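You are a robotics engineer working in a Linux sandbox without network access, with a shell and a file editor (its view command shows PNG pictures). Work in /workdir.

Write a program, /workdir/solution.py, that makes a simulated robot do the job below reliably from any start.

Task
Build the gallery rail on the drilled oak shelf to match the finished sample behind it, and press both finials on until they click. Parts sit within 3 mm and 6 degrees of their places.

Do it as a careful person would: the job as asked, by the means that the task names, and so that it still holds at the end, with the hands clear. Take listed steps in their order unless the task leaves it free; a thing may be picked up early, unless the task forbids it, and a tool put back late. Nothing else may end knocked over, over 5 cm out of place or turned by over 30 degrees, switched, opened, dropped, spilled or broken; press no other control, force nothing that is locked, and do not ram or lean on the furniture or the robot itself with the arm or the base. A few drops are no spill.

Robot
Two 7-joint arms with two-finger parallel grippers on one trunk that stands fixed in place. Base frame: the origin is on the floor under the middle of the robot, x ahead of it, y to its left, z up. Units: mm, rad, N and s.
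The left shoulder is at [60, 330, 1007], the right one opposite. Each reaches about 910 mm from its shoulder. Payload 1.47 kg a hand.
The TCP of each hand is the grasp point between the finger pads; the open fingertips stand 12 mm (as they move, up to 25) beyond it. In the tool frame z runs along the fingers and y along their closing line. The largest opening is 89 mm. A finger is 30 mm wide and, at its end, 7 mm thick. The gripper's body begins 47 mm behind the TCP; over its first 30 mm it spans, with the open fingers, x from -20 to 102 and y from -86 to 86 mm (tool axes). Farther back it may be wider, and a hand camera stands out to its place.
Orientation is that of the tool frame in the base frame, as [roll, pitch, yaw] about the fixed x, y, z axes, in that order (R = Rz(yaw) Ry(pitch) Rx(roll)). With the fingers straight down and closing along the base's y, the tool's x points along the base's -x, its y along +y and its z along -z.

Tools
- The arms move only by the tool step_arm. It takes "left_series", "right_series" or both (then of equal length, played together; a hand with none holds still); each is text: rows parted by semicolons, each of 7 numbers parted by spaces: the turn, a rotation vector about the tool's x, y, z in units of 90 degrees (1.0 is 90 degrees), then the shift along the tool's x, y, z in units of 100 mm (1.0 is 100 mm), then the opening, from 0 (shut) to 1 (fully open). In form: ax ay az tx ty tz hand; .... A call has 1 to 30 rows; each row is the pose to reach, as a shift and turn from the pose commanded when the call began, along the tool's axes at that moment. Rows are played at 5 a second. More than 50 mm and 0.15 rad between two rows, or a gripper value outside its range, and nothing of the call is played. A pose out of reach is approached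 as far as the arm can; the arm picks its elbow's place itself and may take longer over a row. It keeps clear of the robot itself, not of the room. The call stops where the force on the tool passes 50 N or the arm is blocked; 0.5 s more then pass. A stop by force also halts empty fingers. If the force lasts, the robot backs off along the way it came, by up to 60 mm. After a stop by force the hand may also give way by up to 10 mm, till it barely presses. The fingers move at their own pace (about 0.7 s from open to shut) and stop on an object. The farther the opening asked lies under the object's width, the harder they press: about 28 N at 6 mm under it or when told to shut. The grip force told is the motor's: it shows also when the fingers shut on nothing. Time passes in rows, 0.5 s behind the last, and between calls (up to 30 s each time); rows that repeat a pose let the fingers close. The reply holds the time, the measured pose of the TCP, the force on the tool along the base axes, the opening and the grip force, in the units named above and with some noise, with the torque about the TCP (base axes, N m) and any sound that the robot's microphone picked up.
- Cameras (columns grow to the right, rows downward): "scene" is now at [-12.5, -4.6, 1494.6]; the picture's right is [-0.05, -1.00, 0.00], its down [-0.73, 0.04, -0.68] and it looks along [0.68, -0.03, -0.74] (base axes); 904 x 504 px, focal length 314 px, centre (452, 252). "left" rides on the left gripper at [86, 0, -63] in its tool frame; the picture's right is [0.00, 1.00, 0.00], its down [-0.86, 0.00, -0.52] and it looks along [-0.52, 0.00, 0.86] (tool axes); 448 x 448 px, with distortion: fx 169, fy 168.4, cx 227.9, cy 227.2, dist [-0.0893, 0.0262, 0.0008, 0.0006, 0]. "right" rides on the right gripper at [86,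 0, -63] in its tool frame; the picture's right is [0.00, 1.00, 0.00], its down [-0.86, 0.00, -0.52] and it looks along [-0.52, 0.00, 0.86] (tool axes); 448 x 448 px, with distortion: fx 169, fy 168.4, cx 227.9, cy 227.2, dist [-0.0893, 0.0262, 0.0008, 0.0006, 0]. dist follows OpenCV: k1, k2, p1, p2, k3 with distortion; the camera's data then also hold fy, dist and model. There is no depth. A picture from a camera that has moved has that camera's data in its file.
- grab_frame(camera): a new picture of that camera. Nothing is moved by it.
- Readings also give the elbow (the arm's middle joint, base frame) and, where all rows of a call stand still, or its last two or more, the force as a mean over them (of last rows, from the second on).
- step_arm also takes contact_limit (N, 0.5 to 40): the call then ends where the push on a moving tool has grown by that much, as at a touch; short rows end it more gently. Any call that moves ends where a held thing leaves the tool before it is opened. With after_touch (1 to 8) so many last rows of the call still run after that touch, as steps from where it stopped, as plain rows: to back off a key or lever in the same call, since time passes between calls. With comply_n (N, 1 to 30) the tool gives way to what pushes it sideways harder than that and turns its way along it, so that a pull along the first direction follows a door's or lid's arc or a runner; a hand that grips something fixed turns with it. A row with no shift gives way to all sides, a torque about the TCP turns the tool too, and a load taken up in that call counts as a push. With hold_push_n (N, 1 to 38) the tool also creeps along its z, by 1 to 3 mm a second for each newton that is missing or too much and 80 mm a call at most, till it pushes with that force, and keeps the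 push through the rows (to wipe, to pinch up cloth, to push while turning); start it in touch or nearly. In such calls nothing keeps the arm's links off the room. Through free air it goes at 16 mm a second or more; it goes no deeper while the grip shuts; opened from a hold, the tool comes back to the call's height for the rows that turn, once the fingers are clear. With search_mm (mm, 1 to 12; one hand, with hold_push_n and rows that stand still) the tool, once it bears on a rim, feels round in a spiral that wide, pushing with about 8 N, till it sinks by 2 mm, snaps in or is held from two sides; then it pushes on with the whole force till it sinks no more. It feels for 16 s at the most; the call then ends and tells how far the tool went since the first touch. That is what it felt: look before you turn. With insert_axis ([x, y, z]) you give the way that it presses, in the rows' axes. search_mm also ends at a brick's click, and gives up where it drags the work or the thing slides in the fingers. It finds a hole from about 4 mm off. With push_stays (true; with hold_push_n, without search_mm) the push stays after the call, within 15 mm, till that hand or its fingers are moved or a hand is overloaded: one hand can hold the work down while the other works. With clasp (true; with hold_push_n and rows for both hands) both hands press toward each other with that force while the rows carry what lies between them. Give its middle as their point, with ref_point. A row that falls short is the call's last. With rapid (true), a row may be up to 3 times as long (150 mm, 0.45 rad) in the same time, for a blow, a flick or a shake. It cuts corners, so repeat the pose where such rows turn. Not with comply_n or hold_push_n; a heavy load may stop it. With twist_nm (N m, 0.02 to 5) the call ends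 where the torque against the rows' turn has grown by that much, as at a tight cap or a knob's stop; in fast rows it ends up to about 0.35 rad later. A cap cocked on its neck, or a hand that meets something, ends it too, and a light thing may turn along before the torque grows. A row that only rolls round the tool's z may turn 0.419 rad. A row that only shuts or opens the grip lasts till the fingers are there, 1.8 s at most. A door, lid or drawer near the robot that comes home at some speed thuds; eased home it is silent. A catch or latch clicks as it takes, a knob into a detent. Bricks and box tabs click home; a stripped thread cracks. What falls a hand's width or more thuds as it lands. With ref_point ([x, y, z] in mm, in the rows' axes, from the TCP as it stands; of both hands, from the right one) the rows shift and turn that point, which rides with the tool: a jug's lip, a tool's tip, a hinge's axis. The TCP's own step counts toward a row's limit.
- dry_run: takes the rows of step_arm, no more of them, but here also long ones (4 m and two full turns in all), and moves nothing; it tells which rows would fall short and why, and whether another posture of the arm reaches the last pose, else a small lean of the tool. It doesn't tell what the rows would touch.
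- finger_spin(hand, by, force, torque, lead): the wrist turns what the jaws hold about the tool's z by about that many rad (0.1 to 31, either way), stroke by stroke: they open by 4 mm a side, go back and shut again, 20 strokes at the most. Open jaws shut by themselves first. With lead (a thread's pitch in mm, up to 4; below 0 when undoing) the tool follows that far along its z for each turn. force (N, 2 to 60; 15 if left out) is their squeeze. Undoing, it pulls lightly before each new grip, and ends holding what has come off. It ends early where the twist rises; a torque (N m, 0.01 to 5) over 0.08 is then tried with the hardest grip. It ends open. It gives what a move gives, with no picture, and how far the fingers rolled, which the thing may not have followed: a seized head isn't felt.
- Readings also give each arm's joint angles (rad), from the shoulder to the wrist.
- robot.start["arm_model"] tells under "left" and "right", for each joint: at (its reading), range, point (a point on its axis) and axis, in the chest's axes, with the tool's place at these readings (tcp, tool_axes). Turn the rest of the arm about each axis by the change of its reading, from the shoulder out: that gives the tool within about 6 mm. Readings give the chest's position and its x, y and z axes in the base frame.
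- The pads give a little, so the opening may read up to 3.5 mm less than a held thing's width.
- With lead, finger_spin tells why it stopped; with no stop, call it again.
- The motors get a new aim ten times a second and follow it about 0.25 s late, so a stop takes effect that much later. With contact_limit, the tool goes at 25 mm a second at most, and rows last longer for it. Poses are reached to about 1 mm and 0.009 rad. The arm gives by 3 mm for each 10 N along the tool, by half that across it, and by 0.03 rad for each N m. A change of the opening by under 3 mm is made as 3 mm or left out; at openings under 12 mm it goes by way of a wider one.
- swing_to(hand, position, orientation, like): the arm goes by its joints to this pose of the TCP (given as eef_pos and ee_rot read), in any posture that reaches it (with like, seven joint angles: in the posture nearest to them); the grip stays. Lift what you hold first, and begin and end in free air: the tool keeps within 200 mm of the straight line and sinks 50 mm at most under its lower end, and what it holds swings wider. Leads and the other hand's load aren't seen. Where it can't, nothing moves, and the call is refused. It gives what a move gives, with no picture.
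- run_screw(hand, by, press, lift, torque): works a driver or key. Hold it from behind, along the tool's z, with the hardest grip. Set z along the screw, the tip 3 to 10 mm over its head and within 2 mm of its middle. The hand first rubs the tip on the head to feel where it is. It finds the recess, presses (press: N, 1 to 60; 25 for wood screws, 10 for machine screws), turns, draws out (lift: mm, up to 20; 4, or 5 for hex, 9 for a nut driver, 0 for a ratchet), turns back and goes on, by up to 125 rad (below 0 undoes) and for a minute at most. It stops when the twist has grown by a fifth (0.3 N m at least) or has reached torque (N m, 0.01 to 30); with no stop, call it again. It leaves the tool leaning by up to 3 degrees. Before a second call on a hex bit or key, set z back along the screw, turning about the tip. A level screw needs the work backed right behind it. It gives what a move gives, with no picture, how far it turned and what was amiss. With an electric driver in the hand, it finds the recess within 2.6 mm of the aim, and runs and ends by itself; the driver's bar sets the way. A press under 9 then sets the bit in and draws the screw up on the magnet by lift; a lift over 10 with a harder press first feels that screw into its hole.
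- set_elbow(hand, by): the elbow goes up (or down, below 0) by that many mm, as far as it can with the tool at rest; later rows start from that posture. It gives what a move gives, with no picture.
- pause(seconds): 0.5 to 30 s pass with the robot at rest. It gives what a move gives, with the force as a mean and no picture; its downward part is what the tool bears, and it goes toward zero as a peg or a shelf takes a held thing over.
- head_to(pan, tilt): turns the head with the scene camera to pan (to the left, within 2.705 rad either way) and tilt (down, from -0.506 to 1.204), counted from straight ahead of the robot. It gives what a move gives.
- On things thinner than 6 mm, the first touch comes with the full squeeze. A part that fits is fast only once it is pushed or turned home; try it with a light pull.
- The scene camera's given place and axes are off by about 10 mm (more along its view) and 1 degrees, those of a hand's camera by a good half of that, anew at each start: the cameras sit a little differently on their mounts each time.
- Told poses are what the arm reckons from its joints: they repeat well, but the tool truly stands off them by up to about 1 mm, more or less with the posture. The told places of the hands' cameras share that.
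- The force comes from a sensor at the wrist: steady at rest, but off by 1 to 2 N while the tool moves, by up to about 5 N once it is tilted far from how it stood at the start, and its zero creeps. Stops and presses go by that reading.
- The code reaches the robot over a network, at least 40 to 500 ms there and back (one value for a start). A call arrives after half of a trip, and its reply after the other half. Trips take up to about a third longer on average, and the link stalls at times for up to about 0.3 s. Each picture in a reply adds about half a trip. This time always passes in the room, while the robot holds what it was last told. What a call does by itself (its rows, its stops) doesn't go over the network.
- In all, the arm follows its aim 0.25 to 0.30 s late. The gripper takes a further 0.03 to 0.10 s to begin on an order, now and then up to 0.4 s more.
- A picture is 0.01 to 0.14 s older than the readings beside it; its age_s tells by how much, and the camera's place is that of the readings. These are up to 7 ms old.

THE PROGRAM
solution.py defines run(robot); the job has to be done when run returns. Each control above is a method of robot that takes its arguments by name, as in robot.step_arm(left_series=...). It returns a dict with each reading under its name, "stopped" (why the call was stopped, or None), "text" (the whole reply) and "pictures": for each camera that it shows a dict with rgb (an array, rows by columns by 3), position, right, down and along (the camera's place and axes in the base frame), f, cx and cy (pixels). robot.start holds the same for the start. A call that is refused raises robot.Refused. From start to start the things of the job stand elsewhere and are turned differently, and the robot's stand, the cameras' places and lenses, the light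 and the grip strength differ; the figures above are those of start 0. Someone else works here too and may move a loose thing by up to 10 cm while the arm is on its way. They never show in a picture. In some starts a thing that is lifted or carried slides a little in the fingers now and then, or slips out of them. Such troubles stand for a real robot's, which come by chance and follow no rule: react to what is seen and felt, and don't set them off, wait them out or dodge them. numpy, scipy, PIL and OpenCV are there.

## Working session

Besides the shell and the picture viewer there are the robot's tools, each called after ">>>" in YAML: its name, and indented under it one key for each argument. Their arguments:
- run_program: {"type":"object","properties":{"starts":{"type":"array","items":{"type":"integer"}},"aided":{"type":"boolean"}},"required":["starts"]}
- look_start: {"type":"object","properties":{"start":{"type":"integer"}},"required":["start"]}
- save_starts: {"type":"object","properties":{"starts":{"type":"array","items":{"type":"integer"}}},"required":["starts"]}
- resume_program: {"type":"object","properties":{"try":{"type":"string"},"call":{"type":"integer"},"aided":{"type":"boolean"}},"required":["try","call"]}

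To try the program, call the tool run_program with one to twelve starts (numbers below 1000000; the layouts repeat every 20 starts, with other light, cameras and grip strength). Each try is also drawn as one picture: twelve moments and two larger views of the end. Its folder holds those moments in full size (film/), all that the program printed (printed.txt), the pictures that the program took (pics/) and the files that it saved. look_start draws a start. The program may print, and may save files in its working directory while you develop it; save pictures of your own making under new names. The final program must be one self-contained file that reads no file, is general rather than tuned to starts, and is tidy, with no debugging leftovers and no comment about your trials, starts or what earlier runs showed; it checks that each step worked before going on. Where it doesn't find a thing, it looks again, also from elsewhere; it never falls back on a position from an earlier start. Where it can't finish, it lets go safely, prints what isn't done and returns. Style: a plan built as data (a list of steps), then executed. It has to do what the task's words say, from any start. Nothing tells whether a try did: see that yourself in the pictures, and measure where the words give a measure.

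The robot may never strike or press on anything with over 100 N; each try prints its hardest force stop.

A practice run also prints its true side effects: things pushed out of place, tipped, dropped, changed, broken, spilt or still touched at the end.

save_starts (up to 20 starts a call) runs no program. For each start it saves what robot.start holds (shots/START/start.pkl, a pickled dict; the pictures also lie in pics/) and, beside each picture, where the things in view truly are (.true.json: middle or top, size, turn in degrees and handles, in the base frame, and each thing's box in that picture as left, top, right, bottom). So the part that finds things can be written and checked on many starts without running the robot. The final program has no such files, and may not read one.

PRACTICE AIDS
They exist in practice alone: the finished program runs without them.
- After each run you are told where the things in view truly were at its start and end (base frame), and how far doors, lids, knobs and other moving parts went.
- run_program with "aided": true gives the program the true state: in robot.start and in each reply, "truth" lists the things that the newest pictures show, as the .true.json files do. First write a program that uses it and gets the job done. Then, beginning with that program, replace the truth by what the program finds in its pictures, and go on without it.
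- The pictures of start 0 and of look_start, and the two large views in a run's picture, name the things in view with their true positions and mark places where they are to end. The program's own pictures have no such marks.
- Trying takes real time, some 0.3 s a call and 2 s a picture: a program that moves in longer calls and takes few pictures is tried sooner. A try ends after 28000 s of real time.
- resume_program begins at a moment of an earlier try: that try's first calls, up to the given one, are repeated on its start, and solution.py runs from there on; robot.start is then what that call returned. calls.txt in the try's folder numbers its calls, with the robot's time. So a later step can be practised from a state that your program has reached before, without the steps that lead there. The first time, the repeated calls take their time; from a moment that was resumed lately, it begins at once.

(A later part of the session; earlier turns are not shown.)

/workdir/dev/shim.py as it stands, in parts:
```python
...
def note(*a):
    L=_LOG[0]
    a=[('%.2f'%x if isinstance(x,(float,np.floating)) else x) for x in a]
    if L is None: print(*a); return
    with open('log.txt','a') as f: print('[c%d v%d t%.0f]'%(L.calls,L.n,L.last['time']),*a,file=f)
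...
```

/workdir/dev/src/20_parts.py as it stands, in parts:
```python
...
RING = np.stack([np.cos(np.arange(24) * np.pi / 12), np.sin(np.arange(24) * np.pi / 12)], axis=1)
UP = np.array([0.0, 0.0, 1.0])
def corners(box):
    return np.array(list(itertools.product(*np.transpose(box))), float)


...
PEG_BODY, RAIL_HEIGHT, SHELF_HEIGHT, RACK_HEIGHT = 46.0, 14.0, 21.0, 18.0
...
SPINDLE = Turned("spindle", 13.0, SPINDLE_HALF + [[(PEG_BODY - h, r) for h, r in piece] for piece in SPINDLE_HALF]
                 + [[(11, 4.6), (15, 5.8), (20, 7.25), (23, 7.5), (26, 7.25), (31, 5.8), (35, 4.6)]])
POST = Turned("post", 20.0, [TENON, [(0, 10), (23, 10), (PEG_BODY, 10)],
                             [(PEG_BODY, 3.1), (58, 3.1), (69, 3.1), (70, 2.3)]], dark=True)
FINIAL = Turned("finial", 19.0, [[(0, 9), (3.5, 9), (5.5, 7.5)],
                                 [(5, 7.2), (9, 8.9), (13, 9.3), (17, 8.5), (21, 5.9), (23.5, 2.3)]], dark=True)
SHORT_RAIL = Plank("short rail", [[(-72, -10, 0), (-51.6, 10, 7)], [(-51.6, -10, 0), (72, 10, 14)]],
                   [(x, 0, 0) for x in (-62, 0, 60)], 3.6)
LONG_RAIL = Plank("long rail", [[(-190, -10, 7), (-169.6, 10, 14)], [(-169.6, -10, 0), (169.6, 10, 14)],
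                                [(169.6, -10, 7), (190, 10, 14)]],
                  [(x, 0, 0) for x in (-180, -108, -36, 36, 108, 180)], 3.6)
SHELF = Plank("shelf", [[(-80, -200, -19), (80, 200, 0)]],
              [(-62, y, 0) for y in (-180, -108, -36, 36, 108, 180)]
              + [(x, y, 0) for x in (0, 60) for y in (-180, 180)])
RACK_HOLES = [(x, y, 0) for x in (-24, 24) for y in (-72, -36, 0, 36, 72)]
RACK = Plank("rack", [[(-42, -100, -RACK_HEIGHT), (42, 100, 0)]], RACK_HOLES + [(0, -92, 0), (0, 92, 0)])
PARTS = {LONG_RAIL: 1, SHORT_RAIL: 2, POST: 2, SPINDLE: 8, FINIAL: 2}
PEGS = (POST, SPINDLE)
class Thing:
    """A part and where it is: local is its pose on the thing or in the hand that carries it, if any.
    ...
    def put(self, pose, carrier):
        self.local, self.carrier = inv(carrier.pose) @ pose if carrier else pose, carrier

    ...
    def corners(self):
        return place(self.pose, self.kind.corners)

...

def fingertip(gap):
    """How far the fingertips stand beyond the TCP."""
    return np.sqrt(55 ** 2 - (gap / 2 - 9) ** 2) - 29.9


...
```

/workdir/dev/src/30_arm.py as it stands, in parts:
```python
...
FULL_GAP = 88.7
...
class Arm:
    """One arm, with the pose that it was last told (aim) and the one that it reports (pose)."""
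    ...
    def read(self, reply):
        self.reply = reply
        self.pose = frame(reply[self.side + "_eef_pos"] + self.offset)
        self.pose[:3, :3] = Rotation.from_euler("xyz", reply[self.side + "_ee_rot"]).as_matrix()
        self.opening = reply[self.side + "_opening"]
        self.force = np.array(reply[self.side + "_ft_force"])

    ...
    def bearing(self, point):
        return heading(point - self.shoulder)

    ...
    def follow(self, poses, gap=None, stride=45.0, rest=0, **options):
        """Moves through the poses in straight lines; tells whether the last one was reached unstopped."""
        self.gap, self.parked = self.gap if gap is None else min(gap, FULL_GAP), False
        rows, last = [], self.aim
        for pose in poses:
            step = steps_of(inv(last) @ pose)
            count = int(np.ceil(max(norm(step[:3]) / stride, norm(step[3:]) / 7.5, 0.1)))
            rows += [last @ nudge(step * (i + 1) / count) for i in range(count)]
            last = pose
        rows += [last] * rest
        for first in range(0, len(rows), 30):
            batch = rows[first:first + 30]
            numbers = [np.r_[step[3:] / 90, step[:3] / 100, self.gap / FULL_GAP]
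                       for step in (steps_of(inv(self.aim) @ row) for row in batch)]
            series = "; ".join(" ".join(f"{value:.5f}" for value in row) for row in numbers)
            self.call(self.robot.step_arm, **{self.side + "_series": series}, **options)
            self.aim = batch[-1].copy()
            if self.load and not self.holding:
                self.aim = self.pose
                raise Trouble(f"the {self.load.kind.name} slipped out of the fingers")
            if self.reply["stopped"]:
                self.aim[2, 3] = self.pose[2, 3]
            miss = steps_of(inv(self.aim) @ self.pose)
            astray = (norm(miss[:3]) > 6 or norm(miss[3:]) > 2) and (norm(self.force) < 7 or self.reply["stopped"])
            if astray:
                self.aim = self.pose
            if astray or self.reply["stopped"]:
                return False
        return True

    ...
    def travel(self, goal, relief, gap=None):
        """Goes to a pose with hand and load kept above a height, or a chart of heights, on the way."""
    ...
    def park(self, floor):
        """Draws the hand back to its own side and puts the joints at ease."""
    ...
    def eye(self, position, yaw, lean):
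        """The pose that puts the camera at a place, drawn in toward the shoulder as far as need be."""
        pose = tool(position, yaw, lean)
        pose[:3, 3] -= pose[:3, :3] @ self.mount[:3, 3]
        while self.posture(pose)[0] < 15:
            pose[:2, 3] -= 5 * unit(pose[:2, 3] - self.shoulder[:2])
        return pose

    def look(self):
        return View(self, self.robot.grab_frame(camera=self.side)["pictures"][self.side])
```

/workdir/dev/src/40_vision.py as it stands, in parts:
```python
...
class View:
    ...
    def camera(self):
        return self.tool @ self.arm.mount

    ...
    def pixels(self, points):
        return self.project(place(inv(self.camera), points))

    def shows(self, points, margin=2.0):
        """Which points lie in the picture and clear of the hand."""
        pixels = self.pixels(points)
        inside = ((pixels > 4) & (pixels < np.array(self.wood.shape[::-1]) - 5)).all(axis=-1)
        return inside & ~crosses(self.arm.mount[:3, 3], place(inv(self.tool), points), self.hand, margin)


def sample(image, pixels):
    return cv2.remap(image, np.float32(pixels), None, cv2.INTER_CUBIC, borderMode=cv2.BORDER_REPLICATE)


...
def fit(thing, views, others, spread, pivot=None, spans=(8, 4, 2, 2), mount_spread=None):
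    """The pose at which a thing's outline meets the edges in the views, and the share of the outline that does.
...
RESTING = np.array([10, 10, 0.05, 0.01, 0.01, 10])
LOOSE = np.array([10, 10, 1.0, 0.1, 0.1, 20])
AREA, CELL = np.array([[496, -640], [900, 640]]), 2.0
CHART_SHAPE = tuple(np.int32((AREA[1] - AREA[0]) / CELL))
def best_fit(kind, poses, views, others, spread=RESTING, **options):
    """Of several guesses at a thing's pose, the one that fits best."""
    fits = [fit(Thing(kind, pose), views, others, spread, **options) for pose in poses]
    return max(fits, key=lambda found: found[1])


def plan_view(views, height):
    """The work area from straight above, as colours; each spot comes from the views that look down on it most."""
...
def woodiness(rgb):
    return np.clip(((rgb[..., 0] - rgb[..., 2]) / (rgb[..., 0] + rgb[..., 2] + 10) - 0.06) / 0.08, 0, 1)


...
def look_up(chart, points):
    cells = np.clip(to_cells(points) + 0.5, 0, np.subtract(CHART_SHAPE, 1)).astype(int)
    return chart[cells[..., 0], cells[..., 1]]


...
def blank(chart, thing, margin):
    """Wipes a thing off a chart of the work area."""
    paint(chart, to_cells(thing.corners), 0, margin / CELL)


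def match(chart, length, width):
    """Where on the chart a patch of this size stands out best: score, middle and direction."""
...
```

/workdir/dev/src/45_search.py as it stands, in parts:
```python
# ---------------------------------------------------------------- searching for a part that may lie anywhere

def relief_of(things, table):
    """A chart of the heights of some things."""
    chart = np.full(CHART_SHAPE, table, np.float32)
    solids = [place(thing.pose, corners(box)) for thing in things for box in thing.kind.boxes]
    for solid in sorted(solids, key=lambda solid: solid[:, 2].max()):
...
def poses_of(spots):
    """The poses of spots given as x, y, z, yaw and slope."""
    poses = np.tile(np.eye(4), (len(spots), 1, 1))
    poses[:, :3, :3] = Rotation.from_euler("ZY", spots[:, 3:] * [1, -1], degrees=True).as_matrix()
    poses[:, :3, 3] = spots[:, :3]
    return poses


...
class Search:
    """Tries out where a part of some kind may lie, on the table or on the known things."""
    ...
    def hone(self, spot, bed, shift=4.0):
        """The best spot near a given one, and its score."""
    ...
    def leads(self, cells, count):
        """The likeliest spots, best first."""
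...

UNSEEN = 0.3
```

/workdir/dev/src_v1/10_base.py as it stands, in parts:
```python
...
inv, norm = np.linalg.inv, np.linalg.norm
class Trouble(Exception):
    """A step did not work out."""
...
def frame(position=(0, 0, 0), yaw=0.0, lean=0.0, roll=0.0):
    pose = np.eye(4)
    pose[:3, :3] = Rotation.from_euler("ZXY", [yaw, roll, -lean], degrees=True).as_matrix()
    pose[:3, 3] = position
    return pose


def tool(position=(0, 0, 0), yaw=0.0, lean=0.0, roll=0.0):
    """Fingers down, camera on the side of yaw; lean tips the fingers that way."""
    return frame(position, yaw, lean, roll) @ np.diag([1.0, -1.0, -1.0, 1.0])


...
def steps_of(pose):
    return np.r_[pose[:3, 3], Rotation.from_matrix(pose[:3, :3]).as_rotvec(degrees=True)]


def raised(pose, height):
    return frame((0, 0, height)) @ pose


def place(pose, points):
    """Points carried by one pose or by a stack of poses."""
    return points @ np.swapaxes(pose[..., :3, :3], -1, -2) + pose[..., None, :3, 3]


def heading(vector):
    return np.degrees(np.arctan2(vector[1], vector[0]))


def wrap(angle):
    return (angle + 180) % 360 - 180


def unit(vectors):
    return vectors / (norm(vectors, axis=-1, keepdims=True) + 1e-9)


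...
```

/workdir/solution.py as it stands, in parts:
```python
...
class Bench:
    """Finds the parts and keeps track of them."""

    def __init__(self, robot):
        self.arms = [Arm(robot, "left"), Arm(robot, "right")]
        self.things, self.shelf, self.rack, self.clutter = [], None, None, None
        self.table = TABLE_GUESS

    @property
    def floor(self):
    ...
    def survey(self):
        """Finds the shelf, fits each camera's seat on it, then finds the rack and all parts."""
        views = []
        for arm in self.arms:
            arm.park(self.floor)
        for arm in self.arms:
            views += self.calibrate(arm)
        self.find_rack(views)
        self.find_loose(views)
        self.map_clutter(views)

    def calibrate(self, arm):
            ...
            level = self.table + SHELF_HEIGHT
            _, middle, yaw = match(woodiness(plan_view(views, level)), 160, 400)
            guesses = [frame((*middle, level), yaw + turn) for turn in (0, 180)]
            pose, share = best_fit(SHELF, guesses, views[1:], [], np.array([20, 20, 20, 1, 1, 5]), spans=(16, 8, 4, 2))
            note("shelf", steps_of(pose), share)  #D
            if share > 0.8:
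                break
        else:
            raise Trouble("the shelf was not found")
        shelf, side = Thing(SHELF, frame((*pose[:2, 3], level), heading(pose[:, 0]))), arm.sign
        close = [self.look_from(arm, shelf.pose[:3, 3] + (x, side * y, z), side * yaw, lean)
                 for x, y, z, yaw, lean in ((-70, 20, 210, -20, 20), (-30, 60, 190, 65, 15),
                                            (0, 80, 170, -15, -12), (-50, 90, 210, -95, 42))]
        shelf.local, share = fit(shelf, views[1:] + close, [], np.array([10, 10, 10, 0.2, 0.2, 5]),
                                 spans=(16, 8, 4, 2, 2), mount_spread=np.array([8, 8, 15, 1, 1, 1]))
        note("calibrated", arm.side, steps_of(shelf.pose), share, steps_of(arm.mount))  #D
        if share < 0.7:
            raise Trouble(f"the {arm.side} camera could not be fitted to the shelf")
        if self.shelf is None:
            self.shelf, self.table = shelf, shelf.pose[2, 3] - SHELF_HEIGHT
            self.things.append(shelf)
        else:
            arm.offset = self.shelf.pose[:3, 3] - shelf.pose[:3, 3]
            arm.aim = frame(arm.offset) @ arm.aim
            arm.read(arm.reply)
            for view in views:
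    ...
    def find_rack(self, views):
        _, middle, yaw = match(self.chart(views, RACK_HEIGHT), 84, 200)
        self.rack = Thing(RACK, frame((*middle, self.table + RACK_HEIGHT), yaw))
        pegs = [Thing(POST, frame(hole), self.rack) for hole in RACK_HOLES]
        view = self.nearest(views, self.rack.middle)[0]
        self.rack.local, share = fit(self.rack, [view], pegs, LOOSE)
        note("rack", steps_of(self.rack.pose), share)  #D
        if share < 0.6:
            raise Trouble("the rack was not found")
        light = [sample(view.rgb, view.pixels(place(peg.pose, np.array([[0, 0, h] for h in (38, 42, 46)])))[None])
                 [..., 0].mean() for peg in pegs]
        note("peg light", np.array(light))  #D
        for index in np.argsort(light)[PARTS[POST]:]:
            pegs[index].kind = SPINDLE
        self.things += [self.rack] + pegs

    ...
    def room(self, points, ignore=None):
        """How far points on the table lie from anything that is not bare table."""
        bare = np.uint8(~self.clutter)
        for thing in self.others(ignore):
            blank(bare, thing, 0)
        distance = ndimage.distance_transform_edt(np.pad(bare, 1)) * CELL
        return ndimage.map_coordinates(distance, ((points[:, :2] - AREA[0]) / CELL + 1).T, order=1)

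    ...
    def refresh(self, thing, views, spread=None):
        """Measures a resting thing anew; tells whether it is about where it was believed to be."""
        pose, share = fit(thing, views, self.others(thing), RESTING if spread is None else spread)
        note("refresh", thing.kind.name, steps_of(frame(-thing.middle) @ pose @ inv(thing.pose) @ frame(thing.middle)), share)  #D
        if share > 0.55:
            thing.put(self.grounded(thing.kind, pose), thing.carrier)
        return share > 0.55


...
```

```bash
cd /workdir; python - <<'E'
p='dev/src/30_arm.py'; s=open(p).read()
s=s.replace("""            self.aim = batch[-1].copy()
            if self.load""","""            self.aim, line = batch[-1].copy(), unit(batch[-1][:3, 3] - self.aim[:3, 3])
            if self.load""")
s=s.replace("""                self.aim[2, 3] = self.pose[2, 3]
            miss""","""                self.aim[:3, 3] += line * (line @ (self.pose - self.aim)[:3, 3])
            miss""")
open(p,'w').write(s)
E
cat > dev/src/50_grips.py <<'E'
# ---------------------------------------------------------------- grips

Grip = namedtuple("Grip", "local cost width gap")
SPINS = np.array([frame(yaw=yaw) for yaw in range(0, 360, 10)])
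OPEN_BY, TIPPED = 16.0, 22.0


def pad_grip(width, point, lean, depth, aside=0.0, yaw=0.0, roll=0.0):
    """The tool's pose on a part that has the point on the pads, depth behind their tips."""
    return tool(point, yaw, lean, roll) @ frame((-aside, 0, depth - fingertip(width)))


def low_grip(width, along, lean, yaw=0.0):
    """A grip on a low part, with the pads' lowest corner just above its foot."""
    tilt, side = np.radians(max(abs(lean), 1)), np.copysign(1, lean)
    inward = min(15 * np.cos(tilt), 11 / np.tan(2 * tilt))
    return frame((along, 0, 2.0), yaw) @ pad_grip(width, (-side * inward, 0, 0), lean, 0, -15 * side)


def stations(kind):
    return (-30, -10, 10, 30, 50) if kind is SHORT_RAIL else range(-144, 145, 36)


def fine_grips(kind, upright):
    """The ways to hold a well measured part so that it can be put in its place, each with its drawback."""
    width = kind.width
    if kind is FINIAL and upright:
        ways = [(low_grip(width, 0, lean), ((lean - 10) / 35) ** 2) for lean in (0, 10, 20, 28, 35, 42)]
    elif kind is FINIAL:
        ways = [(pad_grip(width, (0, 0, 13), 82, 5.5, -2.5), 0.0)]
    elif kind in PEGS and upright:
        point = (0, 0, 33 if kind is SPINDLE else 24)
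        ways = [(pad_grip(width, point, lean, 0), ((lean - 12) / 30) ** 2) for lean in (5, 12, 20, 27, 34, 41, 48)]
    elif kind in PEGS:
        ways = [(pad_grip(width, (0, 0, 42), lean, 3.5, 9), 1.0) for lean in (68, 76)]
    else:
        choices = [(x, yaw, lean, (x / 120) ** 2 + ((lean - 10) / 45) ** 2)
                   for x in stations(kind) for yaw in (0, 180) for lean in (-30, -15, 0, 15, 25, 35, 45)]
        ways = [(low_grip(width, x, lean, yaw), cost) for x, yaw, lean, cost in choices]
        ways += [(pad_grip(width, (x, 0, 7), lean, 10, 0, yaw, roll), cost + 2) for x, yaw, lean, cost in choices
                 for roll in (-35, 35) if kind is LONG_RAIL and abs(lean) < 30]
    return [Grip(local, cost, width, width + OPEN_BY) for local, cost in ways]


def rough_grips(kind, bed):
    """The ways to get hold of a part at all, wherever it lies."""
    length, width, _ = np.ptp(place(bed, kind.corners), axis=0)
    if kind is FINIAL:
        ways = [(low_grip(width, 0, lean, yaw), (lean / 45) ** 2, length)
                for yaw in range(0, 360, 30) for lean in (0, 20, 35, 50)]
    else:
        places, skews = ((-18, 0, 18), (0, -20, 20, -35, 35)) if kind.round else (stations(kind), (0,))
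        ways = [(low_grip(width, x, lean, yaw + skew), (3 * x / length) ** 2 + (lean / 45) ** 2 + abs(skew) / 25,
                 width / np.cos(np.radians(skew)) + 30 * np.tan(np.radians(abs(skew))))
                for x, lean, yaw, skew in itertools.product(places, (-30, -15, 0, 15, 30, 45), (0, 180), skews)]
    if kind in PEGS:
        ways += [(frame((0, y, 0)) @ low_grip(length, 0, lean, yaw), 2 + (lean / 45) ** 2, length)
                 for y in (-11, 0, 11) for lean in (0, 20) for yaw in (-90, 90)]
    return [Grip(inv(bed) @ local, cost + squeeze, span if span == length else width, min(span + spare, FULL_GAP))
            for local, cost, span in ways for spare, squeeze in ((OPEN_BY, 0.0), (OPEN_BY / 2, 1.0))]


def tipped(thing):
    """A finial leaning on the rim of its foot, from where it rights itself."""
    return Thing(thing.kind, thing.pose @ frame((0, 0, thing.kind.radius * np.sin(np.radians(TIPPED))), 0, -TIPPED))


def standings(thing):
    """The poses that count as the same: a round part on its foot may be turned any way."""
    if not (thing.kind.round and thing.upright) or thing.rough:
        return thing.pose[None]
    origin = frame(thing.pose[:3, 3])
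    return origin @ SPINS @ inv(origin) @ thing.pose


E
cat > dev/src/60_bench.py <<'E'
# ---------------------------------------------------------------- the bench: what is where

TABLE_GUESS, CLUTTER_HEIGHT = 740.0, 110.0
FAINT, HUNCH, SURE = 0.45, 0.62, 0.85


class Bench:
    """Finds the parts and keeps track of them."""

    def __init__(self, robot):
        self.arms = [Arm(robot, "left"), Arm(robot, "right")]
        self.things, self.shelf, self.rack = [], None, None
        self.table, self.clutter = TABLE_GUESS, np.zeros(CHART_SHAPE, bool)
        self.failed_grips = []

    @property
    def resting(self):
        return [thing for thing in self.things if not isinstance(thing.carrier, Arm)]

    @property
    def floor(self):
        """The height that an empty hand keeps above on its way."""
        return max([self.table + 90] + [thing.corners[:, 2].max() for thing in self.resting]) + 14

    def relief(self):
        """The chart of heights that a loaded hand keeps above on its way."""
        chart = np.maximum(relief_of(self.resting, self.table), self.table + CLUTTER_HEIGHT * self.clutter)
        return ndimage.maximum_filter(chart, 13) + 12

    def others(self, thing):
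        return [other for other in self.things if other is not thing]

    def use(self, arm):
        for other in self.arms:
            if other is not arm:
                other.park(self.floor)

    def look_from(self, arm, position, yaw=None, lean=20):
        self.use(arm)
        position = np.array(position, float)
        pose = arm.eye(position, arm.bearing(position) if yaw is None else yaw, lean)
        arm.travel(pose, min(self.floor, pose[2, 3]), FULL_GAP)
        return arm.look()

    def overview(self, arm, shift=0.0):
        return [self.look_from(arm, (640 + shift, arm.sign * y + shift, self.table + 300)) for y in (400, 130)]

    @staticmethod
    def nearest(views, point, count=1):
        """The views of one camera that show a point best."""
        views = sorted(views, key=lambda view: norm(view.camera[:3, 3] - point) + 1e3 * ~view.shows(point[None])[0])
        return [view for view in views if view.arm is views[0].arm][:count]

    # ------------------------------------------------------------ the first look

    def survey(self):
        """Finds the shelf, fits each camera's seat on it, then finds the rack and all parts."""
        for arm in self.arms:
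            arm.park(self.floor)
        views = [view for arm in self.arms for view in self.calibrate(arm)]
        self.find_rack(views)
        self.map_clutter(views, 50)
        self.find_missing(views)
        self.map_clutter(views, 10)

    def calibrate(self, arm):
        for shift in (0, 40, -40):
            views = self.overview(arm, shift)
            level = self.table + SHELF_HEIGHT
            _, middle, yaw = match(woodiness(plan_view(views, level)), 160, 400)
            guesses = [frame((*middle, level), yaw + turn) for turn in (0, 180)]
            pose, share = best_fit(SHELF, guesses, views[1:], [], np.array([20, 20, 20, 1, 1, 5]), spans=(16, 8, 4, 2))
            note("shelf", steps_of(pose), share)  #D
            if share > 0.8:
                break
        else:
            raise Trouble("the shelf was not found")
        shelf, side = Thing(SHELF, frame((*pose[:2, 3], level), heading(pose[:, 0]))), arm.sign
        close = [self.look_from(arm, shelf.pose[:3, 3] + (x, side * y, z), side * yaw, lean)
                 for x, y, z, yaw, lean in ((-70, 20, 210, -20, 20), (-30, 60, 190, 65, 15),
                                            (0, 80, 170, -15, -12), (-50, 90, 210, -95, 42))]
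        shelf.local, share = fit(shelf, views[1:] + close, [], np.array([10, 10, 10, 0.2, 0.2, 5]),
                                 spans=(16, 8, 4, 2, 2), mount_spread=np.array([8, 8, 15, 1, 1, 1]))
        note("calibrated", arm.side, steps_of(shelf.pose), share, steps_of(arm.mount))  #D
        if share < 0.7:
            raise Trouble(f"the {arm.side} camera could not be fitted to the shelf")
        if self.shelf is None:
            self.shelf, self.table = shelf, shelf.pose[2, 3] - SHELF_HEIGHT
            self.things.append(shelf)
        else:
            arm.offset = self.shelf.pose[:3, 3] - shelf.pose[:3, 3]
            arm.aim = frame(arm.offset) @ arm.aim
            arm.read(arm.reply)
            for view in views:
                view.tool = frame(arm.offset) @ view.tool
        return views

    def find_rack(self, views):
        """Finds the rack, and tells the dark posts in it from the spindles."""
        chart = woodiness(plan_view(views, self.table + RACK_HEIGHT))
        blank(chart, self.shelf, 7)
        _, middle, yaw = match(chart, 84, 200)
        self.rack = Thing(RACK, frame((*middle, self.table + RACK_HEIGHT), yaw))
        pegs = [Thing(POST, frame(hole), self.rack) for hole in RACK_HOLES]
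        view, = self.nearest(views, self.rack.middle)
        self.rack.local, share = fit(self.rack, [view], pegs, LOOSE)
        note("rack", steps_of(self.rack.pose), share)  #D
        if share < 0.6:
            raise Trouble("the rack was not found")
        light = [sample(view.rgb, view.pixels(place(peg.pose, np.outer((38, 42, 46), UP)))[None])[..., 0].mean()
                 for peg in pegs]
        note("peg light", np.array(light))  #D
        for index in np.argsort(light)[PARTS[POST]:]:
            pegs[index].kind = SPINDLE
        self.things += [self.rack] + pegs

    def map_clutter(self, views, least):
        """Charts whatever is at least so wide and is neither table, mat nor a known thing."""
        rgb = plan_view(views, self.table)
        clutter = np.uint8((woodiness(rgb) > 0.8) | (rgb[..., 1] > 1.6 * np.median(rgb[..., 1])))
        for thing in self.things:
            blank(clutter, thing, 35)
        self.clutter = cv2.morphologyEx(clutter, cv2.MORPH_OPEN, np.ones([int(least / CELL)] * 2, np.uint8)) > 0

    def room(self, points, ignore=None):
        """How far points on the table lie from anything that is not bare table."""
        bare = np.uint8(~self.clutter)
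        for thing in self.others(ignore):
            blank(bare, thing, 0)
        return look_up(ndimage.distance_transform_edt(np.pad(bare[1:-1, 1:-1], 1)) * CELL, points)

    # ------------------------------------------------------------ looking again

    def grounded(self, kind, pose):
        return raised(pose, max(0, self.table - place(pose, kind.corners)[:, 2].min()))

    def refresh(self, thing, views):
        """Measures a resting thing anew; tells whether it is about where it was believed to be."""
        pose, share = fit(thing, views, self.others(thing), LOOSE if thing.kind in PARTS else RESTING)
        note("refresh", thing.kind.name, steps_of(frame(-thing.middle) @ pose @ inv(thing.pose) @ frame(thing.middle)), share)  #D
        found = share > (0.7 if thing.kind in PARTS and not thing.carrier else 0.4)
        if found:
            thing.put(self.grounded(thing.kind, pose), thing.carrier)
        return found

    def hole_shows(self, spot, views):
        """Whether the hole under a spot shows as a dark dot in any of the views."""
        points = place(spot.pose, np.c_[np.vstack([1.2 * RING[::6], 6.5 * RING[::2]]), np.zeros(16)])
        ratios = [sample(view.rgb[..., 0], view.pixels(points)[None])[0] for view in views
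                  if view.shows(points).all() and unit(view.camera[:3, 3] - points[0])[2] > 0.6]
        ratios = [light[:4].mean() / np.sort(light[4:])[2] for light in ratios]
        note("   hole", spot.pose[:3, 3], np.array(ratios))  #D
        return min(ratios, default=1.0) < 0.72

    def free_holes(self, kind):
        """The spots in the shelf and the rack that no peg is known to stand in."""
        spots = [Thing(kind, frame(hole), base) for base, holes in ((self.shelf, SHELF.holes), (self.rack, RACK_HOLES))
                 for hole in holes]
        return [spot for spot in spots if not any(thing.pegged and same_place(thing, spot) for thing in self.things)]

    def take_stock(self, shift, seats):
        """Looks the whole bench over, forgets the parts that are gone and searches for all that are missing."""
        views = []
        for arm in sorted(self.arms, key=lambda arm: arm.parked):
            spots = [self.shelf.middle + (0, arm.sign * y, 0) for y in (20, 130)]
            spots += [self.rack.middle] * (self.rack.middle[1] * arm.sign > 0)
            views += [self.look_from(arm, (x + shift / 2, y + shift / 2, self.floor + 112)) for x, y, _ in spots]
            views += self.overview(arm, shift)
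        for base in (self.shelf, self.rack):
            self.find_base(base, views)
        for thing in [thing for thing in self.things if thing.kind in PARTS and not thing.carrier]:
            if thing.rough or not self.refresh(thing, self.nearest(views, thing.middle, 2)):
                self.things.remove(thing)
        self.find_missing(views, seats)

    def find_base(self, base, views):
        """Follows the shelf or the rack to where it now stands."""
        if self.refresh(base, self.nearest(views, base.middle, 2)):
            return
        chart = woodiness(plan_view(views, base.pose[2, 3]))
        blank(chart, self.rack if base is self.shelf else self.shelf, 7)
        _, middle, yaw = match(chart, *np.ptp(base.kind.corners, axis=0)[:2])
        before, turn = base.local, wrap(2 * (yaw - heading(base.pose[:, 0]))) / 2
        base.local = frame((*middle, before[2, 3]), heading(before[:, 0]) + turn)
        if not self.refresh(base, self.nearest(views, base.middle, 2)):
            base.local = before
            raise Trouble(f"the {base.kind.name} was not found")

    def find_missing(self, views, seats=()):
        """Searches for the parts that are not accounted for, the large ones first."""
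        wood = np.max([woodiness(plan_view(views, self.table + height)) for height in (10, 30)], axis=0) > 0.5
        wood &= ~ndimage.binary_dilation(self.clutter, iterations=8)
        cells = AREA[0] + 2 * CELL * np.argwhere(wood[::2, ::2])
        for kind, count in PARTS.items():
            for _ in range(count - sum(thing.kind is kind for thing in self.things)):
                self.find(kind, views, cells, [seat for seat in seats if seat.kind is kind])

    def find(self, kind, views, cells, seats):
        """Follows up the leads to one part. It may also have dropped into a hole, or onto one of the seats."""
        if kind in PEGS:
            seats = [spot for spot in self.free_holes(kind) if not self.hole_shows(spot, views)]
        found = [(HUNCH - self.doubt(seat), Thing(kind, seat.local, seat.carrier, not kind.round)) for seat in seats]
        for lead, spot in Search(kind, views, self.things, self.table).leads(cells, 4):
            if lead > FAINT:
                score, thing = self.examine(kind, spot)
                note("lead", kind.name, lead, spot, "->", score, thing.middle, thing.pose[2, :3], "rough" * thing.rough)  #D
                found.append((score - self.doubt(thing), thing))
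                if found[-1][0] > SURE:
                    break
        score, thing = max(found, key=lambda entry: entry[0], default=(0, None))
        note("FOUND", kind.name, score, thing and thing.middle, thing and thing.carrier and "seat")  #D
        if score > FAINT:
            self.things.append(thing)

    def doubt(self, thing):
        """Grows with each time that the fingers failed to take something at about that place."""
        return 0.09 * sum(norm(pose[:2, 3] - thing.middle[:2]) < 45 for pose in self.failed_grips)

    def examine(self, kind, spot):
        """Looks at a lead from close by: how sure it is that the part lies there, and the part as measured."""
        arm = min(self.arms, key=lambda arm: norm(arm.shoulder - spot[:3]))
        views = [self.look_from(arm, (*(spot[:2] + 45 * side), self.floor + 112)) for side in RING[4::8]]
        search = Search(kind, views, self.things, self.table)
        (score, spot), bed = max(((search.hone(spot, bed), bed) for bed in kind.beds), key=lambda lead: lead[0][0])
        thing = Thing(kind, poses_of(spot[None])[0] @ bed, rough=True)
        if abs(spot[2] - self.table) < 6 and abs(spot[4]) < 900 / search.length:
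            guesses = [frame((*spot[:2], self.table), spot[3] + turn) @ bed for bed in kind.beds
                       for turn in range(0, 360, 45 if kind is FINIAL else 180)]
            pose, share = best_fit(kind, guesses, views, self.things, LOOSE, spans=(6, 3, 2, 2))
            note("   fit", share, pose[2])  #D
            if share > 0.75:
                return 1.0, Thing(kind, self.grounded(kind, pose))
        return score, thing


E
python - <<'E'
p='/workdir/dev/src/20_parts.py'; s=open(p).read()
s=s.replace('''def fingertip(gap):''','''def same_place(thing, other):
    return norm(thing.middle - other.middle) < 12


def fingertip(gap):''')
open(p,'w').write(s)
p='/workdir/dev/src/45_search.py'; s=open(p).read()
s=s.replace("\n\nUNSEEN = 0.3\n","\n").replace("""lie anywhere

def relief_of""","""lie anywhere

UNSEEN = 0.3


def relief_of""")
s=s.rstrip('\n')+'\n\n\n'
open(p,'w').write(s)
E
```

```text
(no output)
```

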